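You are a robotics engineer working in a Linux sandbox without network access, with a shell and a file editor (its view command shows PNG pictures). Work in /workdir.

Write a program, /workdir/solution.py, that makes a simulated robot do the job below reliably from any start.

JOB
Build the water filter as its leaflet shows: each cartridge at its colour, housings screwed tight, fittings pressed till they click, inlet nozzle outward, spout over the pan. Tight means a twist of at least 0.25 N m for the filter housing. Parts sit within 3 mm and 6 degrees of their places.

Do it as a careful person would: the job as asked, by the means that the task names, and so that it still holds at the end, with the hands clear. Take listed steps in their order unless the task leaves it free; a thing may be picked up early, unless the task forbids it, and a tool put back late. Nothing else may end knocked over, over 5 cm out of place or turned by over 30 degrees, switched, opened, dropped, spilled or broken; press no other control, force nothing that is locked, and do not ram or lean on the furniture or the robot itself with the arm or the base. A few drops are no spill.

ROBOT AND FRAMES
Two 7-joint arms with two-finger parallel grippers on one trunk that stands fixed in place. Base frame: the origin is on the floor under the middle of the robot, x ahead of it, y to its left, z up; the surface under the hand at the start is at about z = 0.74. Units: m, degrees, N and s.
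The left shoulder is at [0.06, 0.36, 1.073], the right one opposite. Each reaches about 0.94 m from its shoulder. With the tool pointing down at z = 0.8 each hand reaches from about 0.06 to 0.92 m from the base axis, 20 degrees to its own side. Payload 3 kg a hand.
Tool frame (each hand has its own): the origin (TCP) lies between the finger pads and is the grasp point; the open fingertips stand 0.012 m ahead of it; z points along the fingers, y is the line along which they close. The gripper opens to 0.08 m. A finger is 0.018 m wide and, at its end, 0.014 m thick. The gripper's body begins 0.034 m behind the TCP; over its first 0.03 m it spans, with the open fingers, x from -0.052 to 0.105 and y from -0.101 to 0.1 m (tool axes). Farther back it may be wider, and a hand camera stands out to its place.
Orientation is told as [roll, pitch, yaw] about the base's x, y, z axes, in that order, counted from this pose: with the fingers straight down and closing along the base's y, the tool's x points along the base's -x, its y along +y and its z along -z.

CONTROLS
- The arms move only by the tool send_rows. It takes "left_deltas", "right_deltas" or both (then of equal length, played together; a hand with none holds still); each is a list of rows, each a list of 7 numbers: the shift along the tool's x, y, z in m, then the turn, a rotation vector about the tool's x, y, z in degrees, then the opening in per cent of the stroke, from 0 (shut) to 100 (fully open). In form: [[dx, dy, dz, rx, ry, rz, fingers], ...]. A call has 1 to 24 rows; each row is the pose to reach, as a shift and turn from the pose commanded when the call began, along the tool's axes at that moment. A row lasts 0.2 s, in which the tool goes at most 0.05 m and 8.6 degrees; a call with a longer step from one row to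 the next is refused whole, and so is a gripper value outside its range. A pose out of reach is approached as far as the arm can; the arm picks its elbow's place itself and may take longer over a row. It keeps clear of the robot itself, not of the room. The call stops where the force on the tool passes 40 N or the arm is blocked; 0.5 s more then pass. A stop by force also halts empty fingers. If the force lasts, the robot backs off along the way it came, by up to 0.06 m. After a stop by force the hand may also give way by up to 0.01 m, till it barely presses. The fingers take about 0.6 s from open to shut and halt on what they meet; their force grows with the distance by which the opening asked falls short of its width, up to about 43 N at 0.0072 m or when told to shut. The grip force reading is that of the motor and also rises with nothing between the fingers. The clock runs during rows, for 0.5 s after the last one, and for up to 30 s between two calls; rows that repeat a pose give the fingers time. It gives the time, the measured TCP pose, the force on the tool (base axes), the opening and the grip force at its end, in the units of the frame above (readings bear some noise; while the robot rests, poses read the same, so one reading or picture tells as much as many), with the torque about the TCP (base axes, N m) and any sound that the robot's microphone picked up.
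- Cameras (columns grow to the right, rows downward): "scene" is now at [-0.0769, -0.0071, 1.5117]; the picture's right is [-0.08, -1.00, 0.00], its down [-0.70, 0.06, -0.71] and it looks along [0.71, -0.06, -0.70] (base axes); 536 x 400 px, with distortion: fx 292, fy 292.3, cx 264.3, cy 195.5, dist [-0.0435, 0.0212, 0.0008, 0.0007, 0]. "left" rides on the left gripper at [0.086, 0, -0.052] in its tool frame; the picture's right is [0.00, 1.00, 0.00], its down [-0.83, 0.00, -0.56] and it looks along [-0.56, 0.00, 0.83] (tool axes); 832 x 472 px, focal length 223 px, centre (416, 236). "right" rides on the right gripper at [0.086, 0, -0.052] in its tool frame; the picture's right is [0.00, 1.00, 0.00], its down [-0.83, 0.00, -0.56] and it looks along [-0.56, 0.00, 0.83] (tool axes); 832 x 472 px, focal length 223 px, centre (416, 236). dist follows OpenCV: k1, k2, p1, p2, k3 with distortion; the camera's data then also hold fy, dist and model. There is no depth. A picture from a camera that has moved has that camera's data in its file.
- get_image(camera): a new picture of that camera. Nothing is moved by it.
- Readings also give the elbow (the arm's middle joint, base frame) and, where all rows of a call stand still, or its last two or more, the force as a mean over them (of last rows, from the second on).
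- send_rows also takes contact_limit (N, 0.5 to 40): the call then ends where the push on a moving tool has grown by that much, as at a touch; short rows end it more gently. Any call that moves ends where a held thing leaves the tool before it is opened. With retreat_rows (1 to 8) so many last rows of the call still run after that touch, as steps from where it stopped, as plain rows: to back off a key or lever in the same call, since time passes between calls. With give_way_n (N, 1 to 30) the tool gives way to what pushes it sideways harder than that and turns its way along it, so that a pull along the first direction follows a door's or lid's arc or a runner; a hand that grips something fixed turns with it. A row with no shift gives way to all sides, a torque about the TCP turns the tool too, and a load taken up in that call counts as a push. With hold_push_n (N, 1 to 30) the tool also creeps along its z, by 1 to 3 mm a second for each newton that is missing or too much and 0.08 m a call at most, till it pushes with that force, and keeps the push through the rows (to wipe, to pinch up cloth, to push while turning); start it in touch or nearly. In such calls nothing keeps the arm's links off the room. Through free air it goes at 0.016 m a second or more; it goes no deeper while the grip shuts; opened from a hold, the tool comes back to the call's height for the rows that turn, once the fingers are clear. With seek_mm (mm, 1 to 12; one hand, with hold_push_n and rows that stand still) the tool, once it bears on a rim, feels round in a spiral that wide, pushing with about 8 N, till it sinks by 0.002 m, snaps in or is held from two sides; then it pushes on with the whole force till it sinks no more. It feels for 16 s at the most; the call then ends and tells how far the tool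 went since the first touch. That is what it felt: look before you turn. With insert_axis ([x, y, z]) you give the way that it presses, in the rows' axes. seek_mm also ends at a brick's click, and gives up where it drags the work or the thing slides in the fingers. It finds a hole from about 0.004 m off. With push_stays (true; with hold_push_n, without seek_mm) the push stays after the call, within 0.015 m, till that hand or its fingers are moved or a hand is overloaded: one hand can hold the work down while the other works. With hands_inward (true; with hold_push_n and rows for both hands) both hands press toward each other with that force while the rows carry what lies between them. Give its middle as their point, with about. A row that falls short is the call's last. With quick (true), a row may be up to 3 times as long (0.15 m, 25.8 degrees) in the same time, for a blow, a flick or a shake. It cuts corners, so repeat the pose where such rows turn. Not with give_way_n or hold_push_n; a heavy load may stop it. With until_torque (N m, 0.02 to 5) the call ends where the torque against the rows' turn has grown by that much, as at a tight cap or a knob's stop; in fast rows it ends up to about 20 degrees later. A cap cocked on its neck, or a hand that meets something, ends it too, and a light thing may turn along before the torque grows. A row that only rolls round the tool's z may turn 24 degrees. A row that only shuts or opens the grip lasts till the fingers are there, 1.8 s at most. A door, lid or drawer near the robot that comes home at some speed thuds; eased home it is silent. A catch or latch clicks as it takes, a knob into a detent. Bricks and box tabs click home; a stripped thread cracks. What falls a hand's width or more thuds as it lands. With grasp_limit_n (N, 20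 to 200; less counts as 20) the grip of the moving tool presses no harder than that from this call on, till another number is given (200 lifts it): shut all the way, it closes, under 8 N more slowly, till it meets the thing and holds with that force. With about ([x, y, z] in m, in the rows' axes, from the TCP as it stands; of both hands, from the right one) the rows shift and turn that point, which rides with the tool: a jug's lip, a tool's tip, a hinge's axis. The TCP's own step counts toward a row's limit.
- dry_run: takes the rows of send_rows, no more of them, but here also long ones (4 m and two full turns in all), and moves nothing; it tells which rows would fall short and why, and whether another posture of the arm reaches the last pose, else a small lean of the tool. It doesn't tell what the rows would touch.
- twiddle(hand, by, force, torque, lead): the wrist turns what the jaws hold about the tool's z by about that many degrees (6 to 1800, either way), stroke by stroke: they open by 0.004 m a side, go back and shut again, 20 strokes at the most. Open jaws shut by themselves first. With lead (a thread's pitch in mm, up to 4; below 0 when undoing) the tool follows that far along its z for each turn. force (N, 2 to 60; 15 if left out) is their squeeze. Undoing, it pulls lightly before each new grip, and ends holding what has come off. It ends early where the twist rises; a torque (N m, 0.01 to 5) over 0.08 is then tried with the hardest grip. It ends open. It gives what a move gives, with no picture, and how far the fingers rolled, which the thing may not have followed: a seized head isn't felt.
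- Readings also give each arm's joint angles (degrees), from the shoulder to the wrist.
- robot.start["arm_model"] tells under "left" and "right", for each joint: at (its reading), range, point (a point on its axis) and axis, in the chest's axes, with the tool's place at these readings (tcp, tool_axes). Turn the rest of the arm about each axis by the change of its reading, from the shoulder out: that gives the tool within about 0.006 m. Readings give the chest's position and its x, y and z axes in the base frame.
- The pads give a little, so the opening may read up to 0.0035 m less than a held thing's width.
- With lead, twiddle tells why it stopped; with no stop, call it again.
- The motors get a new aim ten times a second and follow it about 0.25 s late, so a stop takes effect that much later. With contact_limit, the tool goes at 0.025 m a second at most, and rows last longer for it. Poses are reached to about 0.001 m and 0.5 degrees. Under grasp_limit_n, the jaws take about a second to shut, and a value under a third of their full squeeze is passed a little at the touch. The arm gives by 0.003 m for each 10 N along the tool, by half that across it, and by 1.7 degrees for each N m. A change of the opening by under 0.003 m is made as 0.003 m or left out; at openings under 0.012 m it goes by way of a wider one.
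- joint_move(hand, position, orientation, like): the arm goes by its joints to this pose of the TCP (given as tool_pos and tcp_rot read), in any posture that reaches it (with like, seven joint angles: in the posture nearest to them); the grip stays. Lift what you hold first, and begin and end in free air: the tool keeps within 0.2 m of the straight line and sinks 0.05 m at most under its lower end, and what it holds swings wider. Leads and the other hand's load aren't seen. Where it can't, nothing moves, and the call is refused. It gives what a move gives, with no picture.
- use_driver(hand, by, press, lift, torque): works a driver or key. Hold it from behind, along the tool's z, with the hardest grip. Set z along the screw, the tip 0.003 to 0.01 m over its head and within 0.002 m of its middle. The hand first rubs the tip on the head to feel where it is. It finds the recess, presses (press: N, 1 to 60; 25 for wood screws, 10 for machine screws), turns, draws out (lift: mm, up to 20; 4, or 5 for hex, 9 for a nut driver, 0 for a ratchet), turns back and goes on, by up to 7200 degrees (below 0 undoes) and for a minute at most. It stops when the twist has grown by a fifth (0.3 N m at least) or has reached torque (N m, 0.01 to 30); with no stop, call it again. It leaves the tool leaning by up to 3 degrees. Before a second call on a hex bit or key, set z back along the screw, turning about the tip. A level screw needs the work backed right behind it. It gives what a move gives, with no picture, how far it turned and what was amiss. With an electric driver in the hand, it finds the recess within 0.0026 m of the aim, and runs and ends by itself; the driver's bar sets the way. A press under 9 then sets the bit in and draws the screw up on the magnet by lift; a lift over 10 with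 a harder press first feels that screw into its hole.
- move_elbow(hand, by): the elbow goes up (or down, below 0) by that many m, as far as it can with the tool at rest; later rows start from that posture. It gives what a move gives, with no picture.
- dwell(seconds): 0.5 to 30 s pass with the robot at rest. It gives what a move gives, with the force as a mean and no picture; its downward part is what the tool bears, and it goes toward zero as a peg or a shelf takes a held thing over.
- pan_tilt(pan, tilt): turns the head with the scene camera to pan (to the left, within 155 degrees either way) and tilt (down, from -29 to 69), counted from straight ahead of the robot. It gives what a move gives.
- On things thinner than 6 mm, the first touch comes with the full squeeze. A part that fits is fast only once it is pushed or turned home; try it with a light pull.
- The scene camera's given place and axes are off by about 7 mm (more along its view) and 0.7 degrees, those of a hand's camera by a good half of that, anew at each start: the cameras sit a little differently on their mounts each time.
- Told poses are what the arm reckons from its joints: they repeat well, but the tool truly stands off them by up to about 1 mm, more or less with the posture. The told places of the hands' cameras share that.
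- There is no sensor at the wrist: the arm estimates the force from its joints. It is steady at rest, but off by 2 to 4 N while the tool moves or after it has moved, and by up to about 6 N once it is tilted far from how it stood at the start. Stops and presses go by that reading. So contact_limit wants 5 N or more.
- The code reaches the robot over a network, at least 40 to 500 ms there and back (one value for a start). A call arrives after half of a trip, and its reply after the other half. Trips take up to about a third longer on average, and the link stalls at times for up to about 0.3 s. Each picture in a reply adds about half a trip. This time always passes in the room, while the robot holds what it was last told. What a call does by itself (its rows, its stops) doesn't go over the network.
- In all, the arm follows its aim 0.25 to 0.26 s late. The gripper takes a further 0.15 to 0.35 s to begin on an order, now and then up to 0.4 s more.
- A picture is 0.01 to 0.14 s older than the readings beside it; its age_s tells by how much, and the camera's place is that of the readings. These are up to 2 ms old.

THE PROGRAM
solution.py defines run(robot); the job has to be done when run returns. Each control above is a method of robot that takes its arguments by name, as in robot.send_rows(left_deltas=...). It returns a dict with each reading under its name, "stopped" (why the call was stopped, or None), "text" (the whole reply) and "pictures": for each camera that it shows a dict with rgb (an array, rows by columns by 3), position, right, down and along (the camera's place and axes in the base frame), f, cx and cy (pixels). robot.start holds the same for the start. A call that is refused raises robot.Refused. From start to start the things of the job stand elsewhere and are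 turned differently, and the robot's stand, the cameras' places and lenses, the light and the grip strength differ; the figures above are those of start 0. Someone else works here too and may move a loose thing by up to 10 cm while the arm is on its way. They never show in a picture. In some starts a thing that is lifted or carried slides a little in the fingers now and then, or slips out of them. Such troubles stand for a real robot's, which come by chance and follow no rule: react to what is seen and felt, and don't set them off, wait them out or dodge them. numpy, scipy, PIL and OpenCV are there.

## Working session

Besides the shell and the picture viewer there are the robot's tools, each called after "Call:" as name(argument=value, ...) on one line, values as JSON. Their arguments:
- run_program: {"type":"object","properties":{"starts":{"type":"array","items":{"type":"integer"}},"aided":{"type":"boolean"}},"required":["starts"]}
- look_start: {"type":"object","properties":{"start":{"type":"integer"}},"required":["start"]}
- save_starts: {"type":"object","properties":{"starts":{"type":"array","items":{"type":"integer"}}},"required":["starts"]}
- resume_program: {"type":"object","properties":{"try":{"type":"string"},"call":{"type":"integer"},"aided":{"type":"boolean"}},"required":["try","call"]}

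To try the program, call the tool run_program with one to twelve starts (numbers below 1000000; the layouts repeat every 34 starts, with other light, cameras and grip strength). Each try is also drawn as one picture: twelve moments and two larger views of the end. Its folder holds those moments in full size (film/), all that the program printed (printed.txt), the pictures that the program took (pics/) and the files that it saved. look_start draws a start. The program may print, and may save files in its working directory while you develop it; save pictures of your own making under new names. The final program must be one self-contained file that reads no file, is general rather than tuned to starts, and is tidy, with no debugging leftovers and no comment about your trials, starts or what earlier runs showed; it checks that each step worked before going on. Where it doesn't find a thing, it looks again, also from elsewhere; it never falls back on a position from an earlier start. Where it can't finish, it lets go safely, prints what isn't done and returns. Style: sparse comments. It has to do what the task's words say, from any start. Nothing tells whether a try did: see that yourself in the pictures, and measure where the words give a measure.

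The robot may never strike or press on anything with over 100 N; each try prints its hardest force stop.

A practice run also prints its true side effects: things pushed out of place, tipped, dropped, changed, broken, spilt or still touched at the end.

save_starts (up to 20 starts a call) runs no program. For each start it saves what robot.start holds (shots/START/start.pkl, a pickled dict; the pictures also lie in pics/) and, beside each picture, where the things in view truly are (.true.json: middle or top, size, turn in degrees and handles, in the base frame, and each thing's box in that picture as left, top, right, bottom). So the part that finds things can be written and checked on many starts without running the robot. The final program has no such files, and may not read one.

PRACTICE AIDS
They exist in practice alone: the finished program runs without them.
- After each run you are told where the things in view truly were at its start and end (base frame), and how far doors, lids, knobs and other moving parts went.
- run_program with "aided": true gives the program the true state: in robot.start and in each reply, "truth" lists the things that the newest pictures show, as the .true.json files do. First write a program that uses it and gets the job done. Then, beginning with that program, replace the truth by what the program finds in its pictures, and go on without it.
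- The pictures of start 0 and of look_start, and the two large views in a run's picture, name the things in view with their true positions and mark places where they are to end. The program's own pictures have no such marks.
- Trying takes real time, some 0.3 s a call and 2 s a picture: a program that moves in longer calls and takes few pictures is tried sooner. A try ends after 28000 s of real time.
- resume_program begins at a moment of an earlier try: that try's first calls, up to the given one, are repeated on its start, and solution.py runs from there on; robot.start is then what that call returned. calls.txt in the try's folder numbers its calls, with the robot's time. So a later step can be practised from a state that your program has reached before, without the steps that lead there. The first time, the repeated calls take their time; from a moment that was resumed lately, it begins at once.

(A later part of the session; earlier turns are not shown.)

```bash
cd /workdir && cat src/f_plan.py src/g_eyes.py
```

```text
# Choosing where to look from, and how to take a part so that it can be put where it has to go.


def viewpoints(arm, centre, size, screens, obstacles, others):
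    """Tool poses from which the camera sees a thing past the screens, and from another side than the other eyes; with costs."""
    sides = [Z] + [(turn(Z, a) @ turn(Y, t))[:3, 2] for t in (20, 38, 55) for a in range(0, 360, 30)]
    eyes = np.array([centre + side * (0.115 + size) * k for side in sides for k in (1, 1.3, 1.7, 2.2)])
    probes = centre + DIRECTIONS[:100:5] * size * 0.6
    probes = probes[distance(screens, probes) > 0] if (distance(screens, probes) > 0).any() else probes
    costs = 6 * (cast(screens, eyes[:, None], probes - eyes[:, None]) < 0.98).mean(1) + 2 * np.log(norm(eyes - centre))
    for other in others:
        costs += 3 * np.clip(1 - angle(eyes - centre, other - centre) / 55, 0, 1)
    turns = np.array([turn(Z, yaw) @ turn(Y, pitch) @ DOWN for yaw in range(0, 360, 30) for pitch in (0, 28)])
    tools = (shift(eyes)[:, None] @ turns @ shift(-place(arm.mount))).reshape(-1, 4, 4)
    costs = np.repeat(costs, len(turns)) + 0.3 * (1 + tools[:, 2, 2] > 0.01)
    local = apply(inverse(tools), probes)
    q = apply(inverse(arm.mount), local)
    hidden = cast(fingers(arm.gap) + PALM[:2], place(arm.mount), local - place(arm.mount)) < 1
    costs += 6 * (hidden | (abs(q[..., :2]) > q[..., 2:] * (1.3, 0.8)).any(-1)).mean(1)
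    costs += 2 * norm(place(tools) - place(arm.pose)) + 0.35 * norm(rotvec(tools @ inverse(arm.pose)))
    best = np.argsort(costs)[:1200]
    best = best[arm.clearance(tools[best], obstacles) > 0.018]
    return tools[best], costs[best]


def comfort(rise):
    """The cost of a tool's lean, from how much its fingers point up: none straight down, and infinite from below."""
    lean = np.degrees(np.arccos(np.clip(-rise, -1, 1)))
    return np.where(lean < 100, (lean / 60) ** 2 + np.maximum(lean - 90, 0), np.inf)


def pad_depth(points):
    """How far points in the tool's frame lie inside the edges of the pads."""
    return np.minimum(0.009 - abs(points[..., 0]), np.minimum(points[..., 2] + 0.006, 0.012 - points[..., 2]))


def holds(grips, pose, lean, step):
    """Families of tool poses, in a part's frame, that put the pads on its grips and differ in place only; with costs."""
    up = pose[2, :3]
    level = unit(np.cross(Z, up) + 1e-6 * X)
    for line, width, axis in grips:
        across = [axis, -axis] if axis is not None else turn(Z, np.arange(0, 360, step))[:, :3, :3] @ level
        length, along = norm(line[1] - line[0]), unit(line[1] - line[0])
        points = np.linspace(*line, int(length / 0.001) + 1)
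        places = line.mean(0) + along * np.linspace(-1, 1, 23 if length > 0.005 else 29)[:, None] * (length / 2 + 0.012)
        for y in (y for y in across if abs(up @ y) < 0.6):
            aside = np.cross(y, along)
            tcps = (places[:, None] + aside * np.arange(-0.01, 0.011, 0.002)[:, None]).reshape(-1, 3)
            for R in turn(y, np.arange(0, 360, 15 if abs(up[2]) > 0.8 else 7.5))[:, :3, :3] @ np.c_[aside, y, along]:
                if -up @ R[:, 2] > np.cos(np.radians(lean)):
                    depth = pad_depth((points - tcps[:, None]) @ R)
                    span = np.clip(depth / 0.002, 0, 1).sum(1) * 0.001
                    costs = 2 * np.clip(1 - span / min(length + 0.001, 0.013), 0, 1) + 2 * abs(up @ y)
                    costs += 2 * np.clip(1 - depth.max(1) / 0.007, 0, 1) ** 2 + 20 * abs((tcps - line[0]) @ aside)
                    costs += 15 * norm(np.cross(tcps, up)) + 15 * np.maximum(tcps @ up, 0)
                    costs += np.clip(1 - pad_depth((points - up * 0.004 - tcps[:, None]) @ R).max(1) / 0.004, 0, 1.5)
                    fit = (depth.max(1) > min(0.0022, length / 5)) & (span > (min(0.0045, length / 2) if length > 0.005 else 0))
                    if fit.any():
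                        yield frame(R, tcps[fit]), costs[fit], width, line.mean(0)


def room_cost(room):
    return np.where(room > 0.0003, 1.5 * np.clip(1 - room / 0.003, 0, 1) ** 2 + 0.4 * np.clip(1 - room / 0.008, 0, 1), np.inf)


def backed(tools, way):
    """Tool poses drawn back between the planes of the pads: along the fingers where those point down, else as nearly upward as can be."""
    closing, back = tools[..., :3, 1], -tools[..., :3, 2]
    upward = unit(Z - closing * closing[..., 2:])
    share = np.clip((45 - angle(back, upward)) / 15, 0, 1)[..., None]
    return shift(unit(share * back + (1 - share) * upward) * np.asarray(way)[..., None]) @ tools


def way_in(tools, gaps, obstacles, heights=(0, 0.007, 0.018, 0.035, 0.06)):
    """The least room round the open hand on its way down to each pose."""
    room = np.full(len(tools), 0.008)
    for height in heights:
        free = room > 0
        room[free] = np.minimum(room[free], hand_clearance(backed(tools[free], height), gaps[free], obstacles, 0.008))
    return room


def way_off(tools, widths, obstacles, sink=0.0):
    """The least room round the hand where it puts a part: shut and pushing that much deeper, then open on its way up."""
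    shut = hand_clearance(lifted(tools, -sink), widths, obstacles, 0.001)
    return np.where(shut > 0.0003, way_in(tools, np.minimum(0.08, widths + 0.007), obstacles), shut)


def leading(groups, costs, count):
    """The cheapest few of each group, by index."""
    order = np.lexsort((costs, groups))
    rank = np.arange(len(order)) - np.searchsorted(groups[order], groups[order])
    return order[(rank < count) & np.isfinite(costs[order])]


class Plan:
    """How to move a part: the tool's pose on it before and after closing, the width and the opening there, and where it may go."""

    def __init__(self, cost, part, arm, posture, tool, closed, width, gap, goals):
        self.cost, self.part, self.arm, self.posture, self.stage = cost, part, arm, posture, None
        self.tool, self.closed, self.width, self.gap, self.goals = tool, closed, width, gap, goals


class Planner:
    """Plans for one part as it lies now, up to some lean of the tool. Rough ones may take it endwise or askew."""

    def __init__(self, part, obstacles, arms, lean=92, rough=False):
        self.part, self.obstacles, self.arms, self.costs = part, obstacles, arms, np.zeros(0)
        kind, pose, families = part.kind, part.pose, []
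        for tools, costs, width, middle in holds(kind.grips + kind.tips * rough, pose, lean, 5 if rough and kind in LARGE else 15):
            for skew in (0, -15, 15, -30, 30) if rough and abs(pose[2, 2]) < 0.8 and kind.radius < 0.04 else (0,):
                families.append((about(middle, turn(pose[2, :3], skew)) @ tools, tools, costs + abs(skew) / 20, costs * 0 + width))
        if not families:
            return
        middles, slack = np.array([frame(tools[0, :3, :3], place(tools).mean(0)) for tools, *_ in families]), 0.009 + kind.radius / 3
        likely = PALM_CLOUD.clearance(pose @ middles, obstacles, 1e-4 - slack) > -slack
        families = [family for family, keep in zip(families, likely) if keep] or families[:1]
        tools, closed, costs, widths = (np.concatenate(column) for column in zip(*families))
        family = np.repeat(np.arange(len(families)), [len(f[0]) for f in families])
        costs += 1.5 * np.clip(1 - distance(kind.solids, place(closed @ arms[0].mount)) / 0.05, 0, 1)
        for failed in part.failed:
            costs += 2.5 * (norm(rotvec(pose @ tools @ inverse(failed))) < 0.3)
        spare = np.max([arm.spare_reach(pose @ tools) for arm in arms], 0)
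        costs += np.clip(1 - spare / 0.006, 0, 1)
        k = np.flatnonzero(spare > 0.0005)
        k = k[hand_clearance(pose @ tools[k], widths[k] + 0.005, obstacles, 0.001) > 0.0003]
        k = k[hand_clearance(closed[k], widths[k] + 0.0005, kind.solids, 0.001) > -0.0003]
        k = k[leading(family[k], costs[k] + RANDOM.uniform(0, 0.4, len(k)), 8 if rough else 20)]
        gaps = np.minimum(0.08, widths[k] + np.array([0.024, 0.016, 0.01, 0.006])[:, None])
        totals = np.array([cost + room_cost(way_in(pose @ tools[k], gap, obstacles + moved(pose, kind.solids)))
                           for gap, cost in zip(gaps, (0.1, 0, 0.25, 0.7))])
        costs, gaps = totals.min(0) + costs[k] + comfort((pose @ tools[k])[:, 2, 2]), gaps[totals.argmin(0), np.arange(len(k))]
        first, strains = k[leading(family[k], costs, 1)], np.full((len(families), len(arms)), np.inf)
        if len(first):
            strains[family[first]] = np.transpose([arm.postures(pose @ tools[first], obstacles)[1] for arm in arms])
        fit = np.isfinite(costs + strains[family[k]].min(1))
        self.costs, self.gaps, k = costs[fit], gaps[fit], k[fit]
        self.tools, self.closed, self.widths, self.family, self.strains = tools[k], closed[k], widths[k], family[k], strains[family[k]]

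    def best(self, targets, extra, lean=1.0, sink=0.0):
        """The cheapest plan that brings the part to one of the targets, or None. The lean at the target is weighted."""
        if not len(targets) or not len(self.costs):
            return None
        bounds = self.costs[:, None] + lean * comfort(targets[:, 2, :3] @ self.closed[:, :3, 2].T).T + extra
        bounds[self.lowest(targets) < TABLE] = np.inf
        strains = 0.5 * np.minimum(*[strain[:, None] + arm.crossing(targets) for arm, strain in zip(self.arms, self.strains.T)])
        hopes = bounds + strains + RANDOM.uniform(0, 0.3, bounds.shape)
        order = np.argsort(hopes, None)[:np.isfinite(hopes).sum()]
        plans, tried = [], set()
        for first in range(0, min(len(order), 20000), 1000):
            k, t = np.unravel_index(order[first:first + 1000], bounds.shape)
            if plans and min(plan.cost for plan in plans) < hopes[k, t].min() + 1.5:
                break
            room = way_off(targets[t] @ self.closed[k], self.widths[k], self.obstacles, sink)
            costs, pairs = bounds[k, t] + room_cost(room), self.family[k] * len(targets) + t
            best = sorted((n for n in leading(pairs, costs, 1) if pairs[n] not in tried), key=(costs + strains[k, t]).__getitem__)[:60]
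            tried.update(pairs[best])
            plans += self.reachable(costs[best], k[best], targets[t[best]], (targets, extra)) if best else []
        return min(plans, key=lambda plan: plan.cost, default=None)

    def lowest(self, targets):
        """The height of the hand's lowest corner, for each grip at each target."""
        tips = [np.outer(self.widths / 2 + 0.0175, side) + (x, 0, 0.012) for x in (-0.009, 0.009) for side in (Y, -Y)]
        corners = [apply(self.closed, corner.reshape(-1, 1, 3))[:, 0] for corner in (*tips, *PALM_CORNERS)]
        return functools.reduce(np.minimum, (corner @ targets[:, 2, :3].T for corner in corners)) + targets[:, 2, 3]

    def reachable(self, costs, chosen, targets, goals):
        plans = []
        ends = np.stack([self.part.pose @ self.tools[chosen], targets @ self.closed[chosen]], 1).reshape(-1, 4, 4)
        for arm in self.arms:
            q, strain = arm.postures(ends, self.obstacles)
            above = arm.converge(backed(ends, 0.04), q).reshape(-1, 2, 7)
            totals = costs + 0.5 * strain.reshape(-1, 2).sum(1) + 0.15 * np.ptp(above, axis=1).max(1)
            plans += [Plan(total, self.part, arm, postures[0], self.tools[k], self.closed[k], self.widths[k], self.gaps[k], goals)
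                      for total, k, postures in zip(totals, chosen, above) if np.isfinite(total)]
        return plans


# Looking about with both arms. A survey pose is the tool's place in mm, its yaw and its pitch.

SURVEY = {'left': [(-44, 51, 935, 0, 9), (23, 126, 969, -60, 0), (50, 301, 958, 0, 14), (128, 294, 939, -170, 34), (128, 81, 909, 180, 34)],
          'right': [(-64, -52, 935, 0, 9), (-17, -147, 970, 60, 0), (-58, -281, 923, 0, 19), (118, -325, 950, 170, 34), (148, -122, 960, 180, 35)]}
OUTSKIRTS = {'left': [(0, 470, 930, 0, 25), (-200, 400, 930, 30, 30), (-210, 200, 920, 0, 30), (-150, 30, 920, -60, 30)],
             'right': [(-170, -480, 930, 0, 25), (-200, -330, 930, -30, 30), (-210, -170, 920, 0, 30), (-150, -30, 920, 60, 30)]}


class Lookout:
    """Keeps track of the bench. One arm works at a time while the other is parked."""

    def __init__(self, robot):
        self.arms, self.bench = [Arm(robot, side) for side in ('left', 'right')], Bench()
        self.arm = self.arms[1]

    def obstacles(self, *without):
        return self.bench.known(*without) + [solid for arm in self.arms if arm is not self.arm for solid in arm.solids()]

    def park(self):
        rests = self.arm.anchor @ shift(REST * (1, self.arm.sign, 1) + np.outer((0, 0.05, 0.1), X)) @ DOWN
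        self.arm.rise(self.obstacles())
        self.arm.reach(rests, np.arange(3), self.obstacles() + self.bench.unsure())

    def use(self, arm):
        if arm is not self.arm:
            self.park()
            self.arm = arm
        return arm

    def handy(self, point):
        return min(self.arms, key=lambda arm: max(0.76, norm(apply(arm.anchor, arm.pivots[0]) - point)) + 0.01 * (arm is not self.arm))

    def tour(self, arm, stops):
        views = []
        self.use(arm).rise(self.obstacles())
        arm.grip(0.08)
        for *at, yaw, pitch in stops[arm.side]:
            obstacles = self.obstacles() + self.bench.unsure()
            tools = lifted(shift(np.array(at) / 1e3) @ turn(Z, yaw) @ turn(Y, pitch) @ DOWN, np.arange(4) * 0.025)
            try:
                arm.reach(tools, np.where(arm.clearance(tools, obstacles) > 0.012, np.arange(4), np.inf), obstacles)
                views.append(arm.look())
            except Trouble:
                arm.rise(self.obstacles())
        return views

    def begin(self, robot):
        """Find the base, calibrate both cameras on it and take stock."""
        base, match = find_base([View(arm, robot.start['pictures'][arm.side]) for arm in self.arms])
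        for back in (0.1, -0.05) if match < 0.6 else ():
            for arm in self.arms:
                arm.slide(shift(0.55 - back, 0.22 * arm.sign, 1.1) @ DOWN)
            base, match = max(find_base([arm.look() for arm in self.arms]), (base, match), key=lambda found: found[1])
        if match < 0.4:
            raise Trouble("the filter's base isn't to be seen")
        for arm in self.arms:
            arm.anchor = inverse(base)
        views = []
        for arm in self.arms:
            for _ in range(3):
                own = self.tour(arm, SURVEY)
                if len(own) > 2 and calibrate(arm, own) > 0.5:
                    break
            views += own
        self.bench.take_stock(views)
        if self.bench.missing():
            self.bench.take_stock(views + [view for arm in self.arms[::-1] for view in self.tour(arm, OUTSKIRTS)])

    def survey(self):
        return [view for arm in self.arms for stops in (SURVEY, OUTSKIRTS) for view in self.tour(arm, stops)]

    def observe(self, centre, size, count, views=(), *without):
        """Views of a place from several sides, beginning with the given ones."""
        arm, views = self.use(self.handy(centre)), list(views)
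        obstacles = self.obstacles() + self.bench.unsure()
        while len(views) < count:
            eyes = [place(view.pose) for view in views]
            arm.reach(*viewpoints(arm, centre, size, self.bench.known(*without), obstacles, eyes), obstacles)
            views.append(arm.look())
        return views

    def register(self, views, point):
        """Correct the working arm's anchor for the place it is at by the marks in view; or both for good, if the base has slid."""
        arm, cover = self.arm, self.bench.known()[len(FIXED):] + SLAB + MOUNTS
        cover += moved(arm.pose, arm.load.solids()) if arm.load else []
        arm.anchor = arm.datum
        pairs = [(Window(view, cover, np.array([0.04, 0, 0.78]), 0.2), MARKS) for view in views if view.arm is arm]
        pairs = [pair for pair in pairs if not pair[0].empty]
        if pairs:
            cameras = inverse(np.array([window.pose for window, _ in pairs]))
            slid = lambda x: shift(x[:3]) @ about(point, spin(x[3:]))
            level = lambda x: inverse(slid(x * (1, 1, 0, 0, 0, 1)))
            fit = lambda size, reaches: align(pairs, lambda x: cameras @ slid(x), (size, size, 0.001, 0.003, 0.003, 2.5 * size), reaches)
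            x, edges = fit(0.001, (3, 2.5, 2, 1.5))
            if edges.sum() < 0.6 * len(edges):
                x, edges = max((x, edges), fit(0.0015, (4.5, 3, 2.5, 2, 1.5)), key=lambda found: found[1].sum())
            if edges.sum() < 0.6 * len(edges):
                far, more = fit(0.008, (10, 8, 6, 4, 3, 2, 1.5))
                if more.sum() > max(100, (max(edges.mean(), 0.45) + 0.12) * len(more)):
                    for each in self.arms:
                        each.anchor = each.datum = level(far) @ each.datum
                    return
            if edges.sum() > max(30, 0.4 * len(edges)):
                arm.anchor = level(x) @ arm.datum

    def locate(self, part, views, resting):
        """Fit a part afresh near where it should be; False if it isn't to be seen there."""
        search = Search(part.kind, views, self.bench.known(part), place(part.pose), 0.02)
        size = min(0.005, part.kind.radius / 4)
        starts = nudge(part.pose, RANDOM.normal(0, 1, (400, 6)) * np.repeat([size, size / part.kind.radius], 3))
        found = search.best(starts, [part.pose], part.trust)
        fit = found and (search.rested(found) if resting else found)
        if not found or all(f.quality < 0.4 and f.edges < 0.55 for f in (found, fit)):
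            return False
        part.settle(found, part.kind.nearest(fit.pose, part.pose))
        return True

    def study(self, part, views=(), resting=True):
        """Look at a part from four sides with an open mind; it goes missing if it isn't there."""
        part.trust = 0.0
        self.arm.rise(self.obstacles())
        with contextlib.suppress(Trouble):
            views = self.observe(place(part.pose), part.kind.radius, 4, views, part)
            if self.locate(part, views, resting):
                part.studied = views[1:]
                return
        self.arm.escape(self.obstacles())
        part.lose()
        raise Trouble(f"the {part.kind.name} isn't where it was")

    def check(self, part, resting=False):
        """See where a part has come to be: from where the hand is and from another side, or else from all sides."""
        views = [self.arm.look()]
        with contextlib.suppress(Trouble):
            views = self.observe(place(part.pose), part.kind.radius, 2, views, part)
            if not resting:
                self.register(views, place(part.pose))
            if self.locate(part, views, resting):
                return
        self.study(part, views[1:], resting)

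    def bearing(self, seat, part):
        """See by how many degrees a part that is home is turned in its seat."""
        views = self.observe(place(seat.pose), part.kind.radius, 2, [], part)
        self.register(views, place(seat.pose))
        search = Search(part.kind, views, self.bench.known(part), place(seat.pose), 0.01)
        fits = [search.refine(seat.pose @ turn(Z, yaw), (5e-4, 5e-4, 5e-4, 0.005, 0.005, 0.1)) for yaw in range(-40, 41, 5)]
        best = max(fits, key=lambda found: found.edges + found.fill / 2)
        if best.edges < 0.25:
            self.study(part, views, False)
            raise Trouble(f"the {part.kind.name} isn't to be seen in its seat")
        part.pose = best.pose
        return np.degrees(rotvec(best.pose @ inverse(seat.pose))[2])

    def audit(self, views, parts):
        """Make sure that these parts are still where they were."""
        gone = []
        for part in parts:
            search = Search(part.kind, views, self.bench.known(part), place(part.pose), 0.01)
            found = search.refine(part.pose, reaches=(3, 2, 1.5)) if search.windows else None
            if found and found.seen > 0.6 * len(search.windows) and found.edges < 0.25 and found.fill < 0.05:
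                gone.append(part)
        for part in gone:
            part.lose()
        if gone:
            raise Trouble('things have been moved')

    def inspect(self, *rivals):
        """Fit the held part in the fingers. One view hardly tells depth, so the likely ways for it to move come first."""
        arm, part, view = self.arm, self.arm.load, self.arm.look()
        prior, (_, closing, ahead) = arm.pose @ part.pose, arm.pose[:3, :3].T
        search = Search(part.kind, [view], self.bench.known(), place(prior), 0.03, loose=False)
        if not search.windows:
            return view
        across, down = np.cross(unit(place(prior) - place(view.pose)), closing), closing * closing[2] - Z
        guesses = [(across * mm, 0.012 * mm * mm) for mm in (0, 1.5, -1.5, 3, -3)]
        guesses += [(way * mm, doubt) for way, doubt in ((down, 0.1), (ahead, 0.16)) for mm in (3, 6, 9, 13, 17)]
        guesses = [(shift(step / 1e3) @ prior, doubt) for step, doubt in guesses]
        guesses += [(arm.pose @ pose, 0.1) for pose in rivals if mismatch(part.kind, pose, part.pose)[1] > 5]
        found = [search.refine(pose, (5e-4, 3e-4, 5e-4, 0.008, 0.012, 0.008), arm.pose) for pose, _ in guesses]
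        # The spout mirrors what is round it, so its colours and edges count for little.
        weights = (0.6, 0) if part.kind is SPOUT else (1.5, 0.5)
        best = found[np.argmax([np.dot(weights, (f.edges, f.fill)) - doubt for f, (_, doubt) in zip(found, guesses)])]
        if best.edges < (0.45 if part.kind is SPOUT else 0.58):
            doubt = lambda poses: 0.5 * norm(rotvec(poses @ inverse(prior))) + 15 * norm(place(poses) - place(prior))
            steps = RANDOM.normal(0, 1, (1500, 6)) * (0.003, 0.0003, 0.004, 0.06, 0.3, 0.1)
            trials = arm.pose @ shift(steps[:, :3]) @ spin(steps[:, 3:]) @ part.pose
            for trial in (prior, *trials[np.argsort(doubt(trials) - search.merit(trials))[:5]]):
                other = search.refine(trial, (0.001, 4e-4, 0.001, 0.03, 0.06, 0.04), arm.pose)
                if other.edges - doubt(other.pose) > best.edges - doubt(best.pose) + 0.06 and other.fill > best.fill - 0.1:
                    best = other
        if best.edges > 0.28:
            part.pose = inverse(arm.pose) @ best.pose
        elif best.fill < 0.3 and best.seen > 0.3:
            raise Trouble(f"the {part.kind.name} isn't to be seen in the fingers")
        return view

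    def confirm(self, part):
        """Whether a part that seems to be found bears a close look; if not, that place counts as vacant."""
        with contextlib.suppress(Trouble):
            self.study(part)
            return True
        self.bench.vacant.append(Solid(part.last, [0.012] * 3, ''))
        part.last = None
        return False

    def search(self, part):
        """Look for a missing part: round where it was, then over the whole bench, then closely from place to place."""
        places, self.bench.vacant = [] if part.last is None else [place(part.last)[:2]], []
        for at in places + [None, *itertools.product((0.16, 0.02), (-0.32, -0.16, 0, 0.16, 0.32))]:
            views = self.survey() if at is None else self.observe(np.array([min(at[0], 0.17), at[1], 0.77]), 0.08, 3)
            for least in (0.58, 0.52, 0.46):
                missing = self.bench.missing(part.kind)
                self.bench.sweep(part.kind, views, BENCH if at is None else [(middle - 0.17, middle + 0.17) for middle in at], 4, least)
                if any([self.confirm(p) for p in missing if p.pose is not None]):
                    return
```

```bash
cd /workdir && cat src/h_hands.py
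```

```text
# Taking parts, setting them down and fastening them.

PROBES = np.array([(0, 0), (1.2, 0), (-1.2, 0), (0, 1.1), (0, -1.1), (2.3, 0), (-2.3, 0), *itertools.product((1.3, -1.3), repeat=2),
                   (3.5, 0), (-3.5, 0), (4.8, 0), (-4.8, 0)]) / 1e3
PUSHES = (20, 27, 34)
TIGHT = (LINK, SIEVE, STOPPER, VALVE, KNOB)
# For pressing from above: the opening on the way down, the opening at work, and how far below the part's top the fingertips are.
TOPS = {LINK: (0.022, 0.022, 0), RING: (0.046, 0.046, 0), VALVE: (0.026, 0.0085, 0.0103), SPOUT: (0.03, 0, 0.047)}
# For turning a part in its socket: the place to hold it, the tool's yaw there, and the opening.
HANDLES = {ELBOW: ((0, 0, 0.008), 90, 0.045), SPOUT: ((-0.044, 0, 0.073), 0, 0.03)}


class Worker(Lookout):
    def take(self, plan):
        part, arm = plan.part, self.use(plan.arm)
        before, obstacles = part.pose, self.obstacles()
        hover = backed(before @ plan.tool, 0.04)
        part.failed.append(hover)
        arm.rise(obstacles)
        arm.grip(plan.gap)
        if not arm.fly(hover, plan.posture, obstacles, 0.93):
            self.park()
            if not arm.fly(hover, plan.posture, obstacles, 0.93):
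                raise Trouble('there is no free way')
        views = [arm.look()]
        self.audit(views, [p for p in self.bench.loose() if p.kind in LARGE])
        arm.glide(hover, obstacles)
        views.append(arm.look())
        part.failed.pop()
        studied, part.studied = part.studied, []
        seen = self.locate(part, views + studied, True) and part.trust > 0.08
        if not (seen or studied) or np.any(np.array(mismatch(part.kind, before, part.pose)) > (0.008, 14)):
            self.study(part, views[:1])
            raise Trouble(f'the {part.kind.name} lies otherwise than it seemed')
        self.audit(views[1:], [] if studied else [part])
        grasp = frame((spin(Z * rotvec(part.pose @ inverse(before))[2]) @ hover)[:3, :3], place(part.pose @ plan.tool))
        try:
            as_it_lay = self.close_on(plan, grasp)
        except Trouble:
            arm.escape(self.obstacles())
            self.study(part)
            raise
        if not arm.slide(lifted(arm.pose, 0.008), 0.002, contact_limit=10):
            arm.slide(grasp, 0.002, contact_limit=5)
            self.release().fast = True
            part.failed.append(grasp)
            raise Trouble(f'the {part.kind.name} holds against a pull')
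        arm.glide(lifted(arm.pose, 0.032), self.obstacles())
        self.inspect(as_it_lay)

    def close_on(self, plan, grasp):
        """Go down and shut the fingers; how the part lay between them before."""
        part, arm, obstacles = plan.part, plan.arm, self.obstacles()
        grasps = backed(grasp, np.arange(5) * 0.0005)
        room = hand_clearance(grasps, plan.gap, obstacles, 0.0003)
        if room.max() < -0.0007:
            raise Trouble('there is no room for the fingers')
        grasp = grasps[(room - 0.2 * np.arange(5) * 0.0005).argmax()]
        part.failed.append(grasp)
        arm.glide(backed(grasp, 0.04), obstacles)
        arm.glide((lifted if part.kind is RING else backed)(grasp, 0.004), obstacles)
        if part.kind is RING:
            short = arm.lower(grasp, 5)
            # With a slanted hand, the finger that rests inside the ring sinks as it shuts.
            arm.slide(lifted(arm.pose, max(abs(grasp[2, 1]) * (plan.gap - 0.005) / 2 - 0.0005, 0)), 0.002)
        else:
            arm.slide(grasp, 0.001, contact_limit=7)
            short = abs(arm.pose[2, 3] - grasp[2, 3])
        if short > 0.0028:
            raise Trouble('the fingers have met something')
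        arm.grip(0)
        skew = norm(rotvec(plan.tool @ inverse(plan.closed)))
        if not -0.0038 < arm.gap - plan.width < 0.002 + skew * part.kind.radius:
            arm.grip(plan.gap)
            raise Trouble(f'the fingers have missed the {part.kind.name}')
        held = as_it_lay = inverse(arm.pose) @ part.pose
        if arm.gap - plan.width < 0.002:
            # The pads centre and square what they hold, but leave it as it lay within their plane.
            ideal = inverse(plan.closed)
            held = ideal @ plan.tool @ held
            held = nudge(ideal, np.r_[place(held) - place(ideal), rotvec(held @ inverse(ideal))] * (1, 0, 1, 0, 1, 0))
        arm.hold(part, held)
        part.failed.pop()
        part.fast, part.pushes = False, 0
        return as_it_lay

    def carry(self, targets, extra, height, sink=0.0):
        """Bring the held part to that height above the best of the targets; that target."""
        arm, obstacles = self.arm, self.obstacles()
        tools = targets @ inverse(arm.load.pose)
        room = way_off(tools, np.full(len(tools), arm.gap), obstacles, sink)
        costs = extra + comfort(tools[:, 2, 2]) + np.where(room > -0.0025, np.minimum(room_cost(room), 3), np.inf)
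        above = np.min([hand_clearance(lifted(tools, rise), arm.gap, obstacles, 0.01) for rise in (0.08, 0.1, 0.12)], 0)
        return targets[arm.reach(tools, costs + np.clip(1 - above / 0.01, 0, 1), obstacles, height)]

    def release(self, pose=None):
        """Open as wide as there is room for, and draw back the clearest way. The part's pose may be known better than by the hand."""
        arm, part = self.arm, self.arm.let_go()
        part.pose = part.pose if pose is None else pose
        part.trust = 0.3 * (mismatch(part.kind, part.kind.levelled(part.pose), part.pose)[1] < 8)
        gaps = np.minimum(0.08, arm.gap + np.array([0.026, 0.018, 0.012, 0.008, 0.0045]))
        free = hand_clearance(np.array([arm.pose] * len(gaps)), gaps, self.obstacles(part)) > 0.001
        arm.grip(gaps[free.argmax() if free.any() and part.kind is not RING else -1])
        back = -arm.pose[:3, 2]
        legs = [shift(np.outer(np.linspace(0.004, 0.045, 10), way)) @ arm.pose for way in (Z, unit(Z + back), back)]
        arm.glide(max(legs, key=lambda leg: arm.clearance(leg, self.obstacles(), 0.003).sum())[-1], self.obstacles())
        return part

    def set_down(self, targets, extra):
        tool = self.carry(targets, extra, 0.012) @ inverse(self.arm.load.pose)
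        self.arm.lower(tool, 5)
        self.check(self.release(), True)

    def sight(self, seat, target, height):
        """Hold the part that high above its seat, and see how it sits in the fingers and where the seat is."""
        if not self.arm.slide(lifted(target @ inverse(self.arm.load.pose), height + 0.006), 0.005, contact_limit=6):
            raise Trouble(f'the {seat.kind.name} has met something above its seat')
        self.register([self.inspect()], place(target))

    def enter(self, seat, target, forces):
        """Feel for the way into the seat, round where it is seen to be; the tool's pose for the part at home, and how far above that it is."""
        arm, clicks, tries = self.arm, self.arm.clicks, 2
        if seat.entry > 0.03:
            self.sight(seat, target, seat.entry)
        for probes in (PROBES[:5], PROBES):
            height, across = min(seat.entry, 0.03), unit(np.cross(arm.pose[:3, 1], Z))
            self.sight(seat, target, height)
            for a, b in probes:
                tool = shift(a * across + b * np.cross(Z, across)) @ target @ inverse(arm.load.pose)
                arm.slide(lifted(tool, height + 0.003), 0.004)
                for force in forces:
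                    height = arm.lower(tool, force)
                    # Held from the side, a part that is pushed hard on the rim turns between the pads.
                    if height < 0.003 or arm.clicks > clicks or force > 10 and height > seat.entry - 0.003 and tool[2, 2] > -0.85:
                        break
                if height > seat.entry + 0.002:
                    raise Trouble(f'the {seat.kind.name} has met something above its seat')
                if tries and seat.kind in TIGHT and seat.inside <= height < seat.entry - 0.004 and arm.clicks == clicks:
                    (tool, height), tries = self.wriggle(tool, height, force), tries - 1
                if height < seat.inside or arm.clicks > clicks:
                    return tool, height
                arm.slide(lifted(arm.pose, 0.003), 0.004)
            arm.slide(lifted(arm.pose, max(min(seat.entry, 0.03) - height, 0)), 0.004)
        raise Trouble(f"the {seat.kind.name} doesn't go in")

    def wriggle(self, tool, height, force):
        """Tilt a part that sticks halfway about its lower end; the tool's pose with which it goes deepest, and how high it stays."""
        arm, tried = self.arm, [(tool, height)]
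        end = place(tool @ arm.load.pose) - Z * arm.load.kind.middle
        for tilt in (3.5, -3.5, 7, -7, None):
            trial = min(tried, key=lambda t: t[1])[0] if tilt is None else about(end, turn(tool[:3, 1], tilt)) @ tool
            arm.slide(lifted(arm.pose, max(height + 0.002 - tried[-1][1], 0.0005)), 0.004)
            arm.slide(lifted(trial, max(height + 0.002, tried[-1][1])), 0.004)
            tried.append((trial, arm.lower(trial, force)))
            if tried[-1][1] < max(0.003, height - 0.0028):
                break
        return tried[-1]

    def insert(self, seat):
        arm, part, clicks = self.arm, self.arm.load, self.arm.clicks
        target = lifted(self.carry(seat.targets(), 0, seat.entry - seat.hold + 0.008, seat.sink), -seat.hold)
        firm = seat.snaps and norm(place(inverse(part.pose))[:2]) < 0.012
        tool, height = self.enter(seat, target, (6, 12, 20) if firm else (6, 10) if seat.snaps else (5,))
        for force in PUSHES if firm else ():
            if arm.clicks == clicks:
                arm.lower(tool, force)
        part.fast = arm.clicks > clicks if seat.snaps else height < 0.002 and not seat.hold
        self.release(target if seat.snaps and part.fast else None)
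        if seat.snaps and (part.fast or arm.clicks > clicks):
            part.pose, part.fast = target, True
        else:
            part.pose = lifted(seat.pose, 0.003) if part.kind is RING else part.pose
            self.check(part, seat is SPOUT_STAND)

    def come_over(self, part, point, yaws, gap):
        """Bring the tool straight above a point of a seated part; its pose at that point."""
        arm, part.studied = self.use(self.handy(point)), []
        arm.rise(self.obstacles(), point[2] + 0.04)
        arm.grip(gap)
        tools = shift(point) @ turn(Z, yaws) @ DOWN
        costs = room_cost(way_in(tools, np.full(len(tools), gap), self.obstacles(part)) + 0.001)
        return tools[arm.reach(tools, costs, self.obstacles(), 0.035)]

    def press(self, seat, part):
        """Press a part home from above: a link on both caps, the valve and a ring on their shoulders, the spout by its pipe."""
        wide, gap, below = TOPS.get(part.kind, (0, 0, 0))
        yaws = np.arange(0, 360, 180 if part.kind in (LINK, SPOUT) else 30)
        tool = self.come_over(part, place(seat.pose) + Z * (part.kind.middle - below + 0.012), yaws, wide)
        arm, clicks, part.pushes = self.arm, self.arm.clicks, part.pushes + 1
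        self.register([arm.look()], place(seat.pose))
        arm.glide(lifted(tool, max(part.pose[2, 3] - seat.pose[2, 3], 0) + 0.004), self.obstacles())
        arm.grip(gap)
        for force in PUSHES if seat.snaps else (10,):
            if arm.clicks == clicks:
                arm.lower(tool, force)
        arm.grip(wide)
        arm.slide(lifted(tool, below + 0.03))
        part.fast = arm.clicks > clicks or part.seat is seat
        if part.fast:
            part.pose = part.kind.nearest(seat.pose, part.pose)
        else:
            self.check(part)

    def swivel(self, seat, part, askew):
        """Turn the elbow or the spout back by that many degrees in its socket. Its catch pops, and should click again."""
        handle, yaw, gap = HANDLES[part.kind]
        tool = self.come_over(part, apply(part.pose, handle), askew + yaw + np.array([0, 180]), gap)
        arm, clicks = self.arm, self.arm.clicks
        if not arm.slide(tool, 0.003, contact_limit=8):
            raise Trouble(f'the fingers have met the {part.kind.name}')
        arm.grip(0)
        arm.slide(about(place(seat.pose), turn(Z, -askew)) @ tool, 0.0005, until_torque=0.6)
        arm.grip(gap)
        arm.slide(lifted(arm.pose, 0.05))
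        part.pose, part.fast, part.pushes = seat.pose, arm.clicks >= clicks, 0

    def centre(self, seat, part):
        """Sweep a ring that lies across its boss to the middle."""
        offset = (place(part.pose) - place(seat.pose)) * (1, 1, 0)
        yaws = np.degrees(np.arctan2(offset[1], offset[0])) + np.array([90, 270, 75, 105, 255, 285])
        tool = self.come_over(part, place(seat.pose) + offset / 2 + Z * 0.015, yaws, 0.08)
        arm, part.pushes = self.arm, part.pushes + 1
        arm.slide(tool, 0.003, contact_limit=6)
        arm.opening = 0.056
        arm.slide(shift(-offset / 2) @ arm.pose, 0.001, contact_limit=8)
        arm.grip(0.07)
        arm.slide(lifted(arm.pose, 0.04))
        part.pose = lifted(seat.pose, 0.006)
        self.check(part)

    def screw(self, seat, part):
        """Turn a housing by its cap till the twist rises; one that has seized too high is undone first."""
        cap = place(part.pose) + Z * (HOUSING.middle - 0.007)
        tool = self.come_over(part, np.r_[(cap + place(seat.pose))[:2] / 2, cap[2]], np.arange(0, 360, 15), 0.072)
        arm, part.pushes = self.arm, part.pushes + 1
        if not arm.slide(tool, 0.003, contact_limit=8):
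            raise Trouble('the fingers have met the housing')
        if part.fast:
            arm.call('twiddle', hand=arm.side, by=-450, force=30, torque=0.8, lead=-3)
        arm.call('twiddle', hand=arm.side, by=1200, force=20, torque=0.45, lead=3)
        part.fast = 'twist at the wrist rose' in arm.text
        part.pose = lifted(part.pose, max(arm.pose[2, 3] - tool[2, 3], seat.pose[2, 3] - part.pose[2, 3]))
        arm.grip(0.072)
        arm.glide(lifted(arm.pose, 0.035), self.obstacles())
        self.check(part)
```

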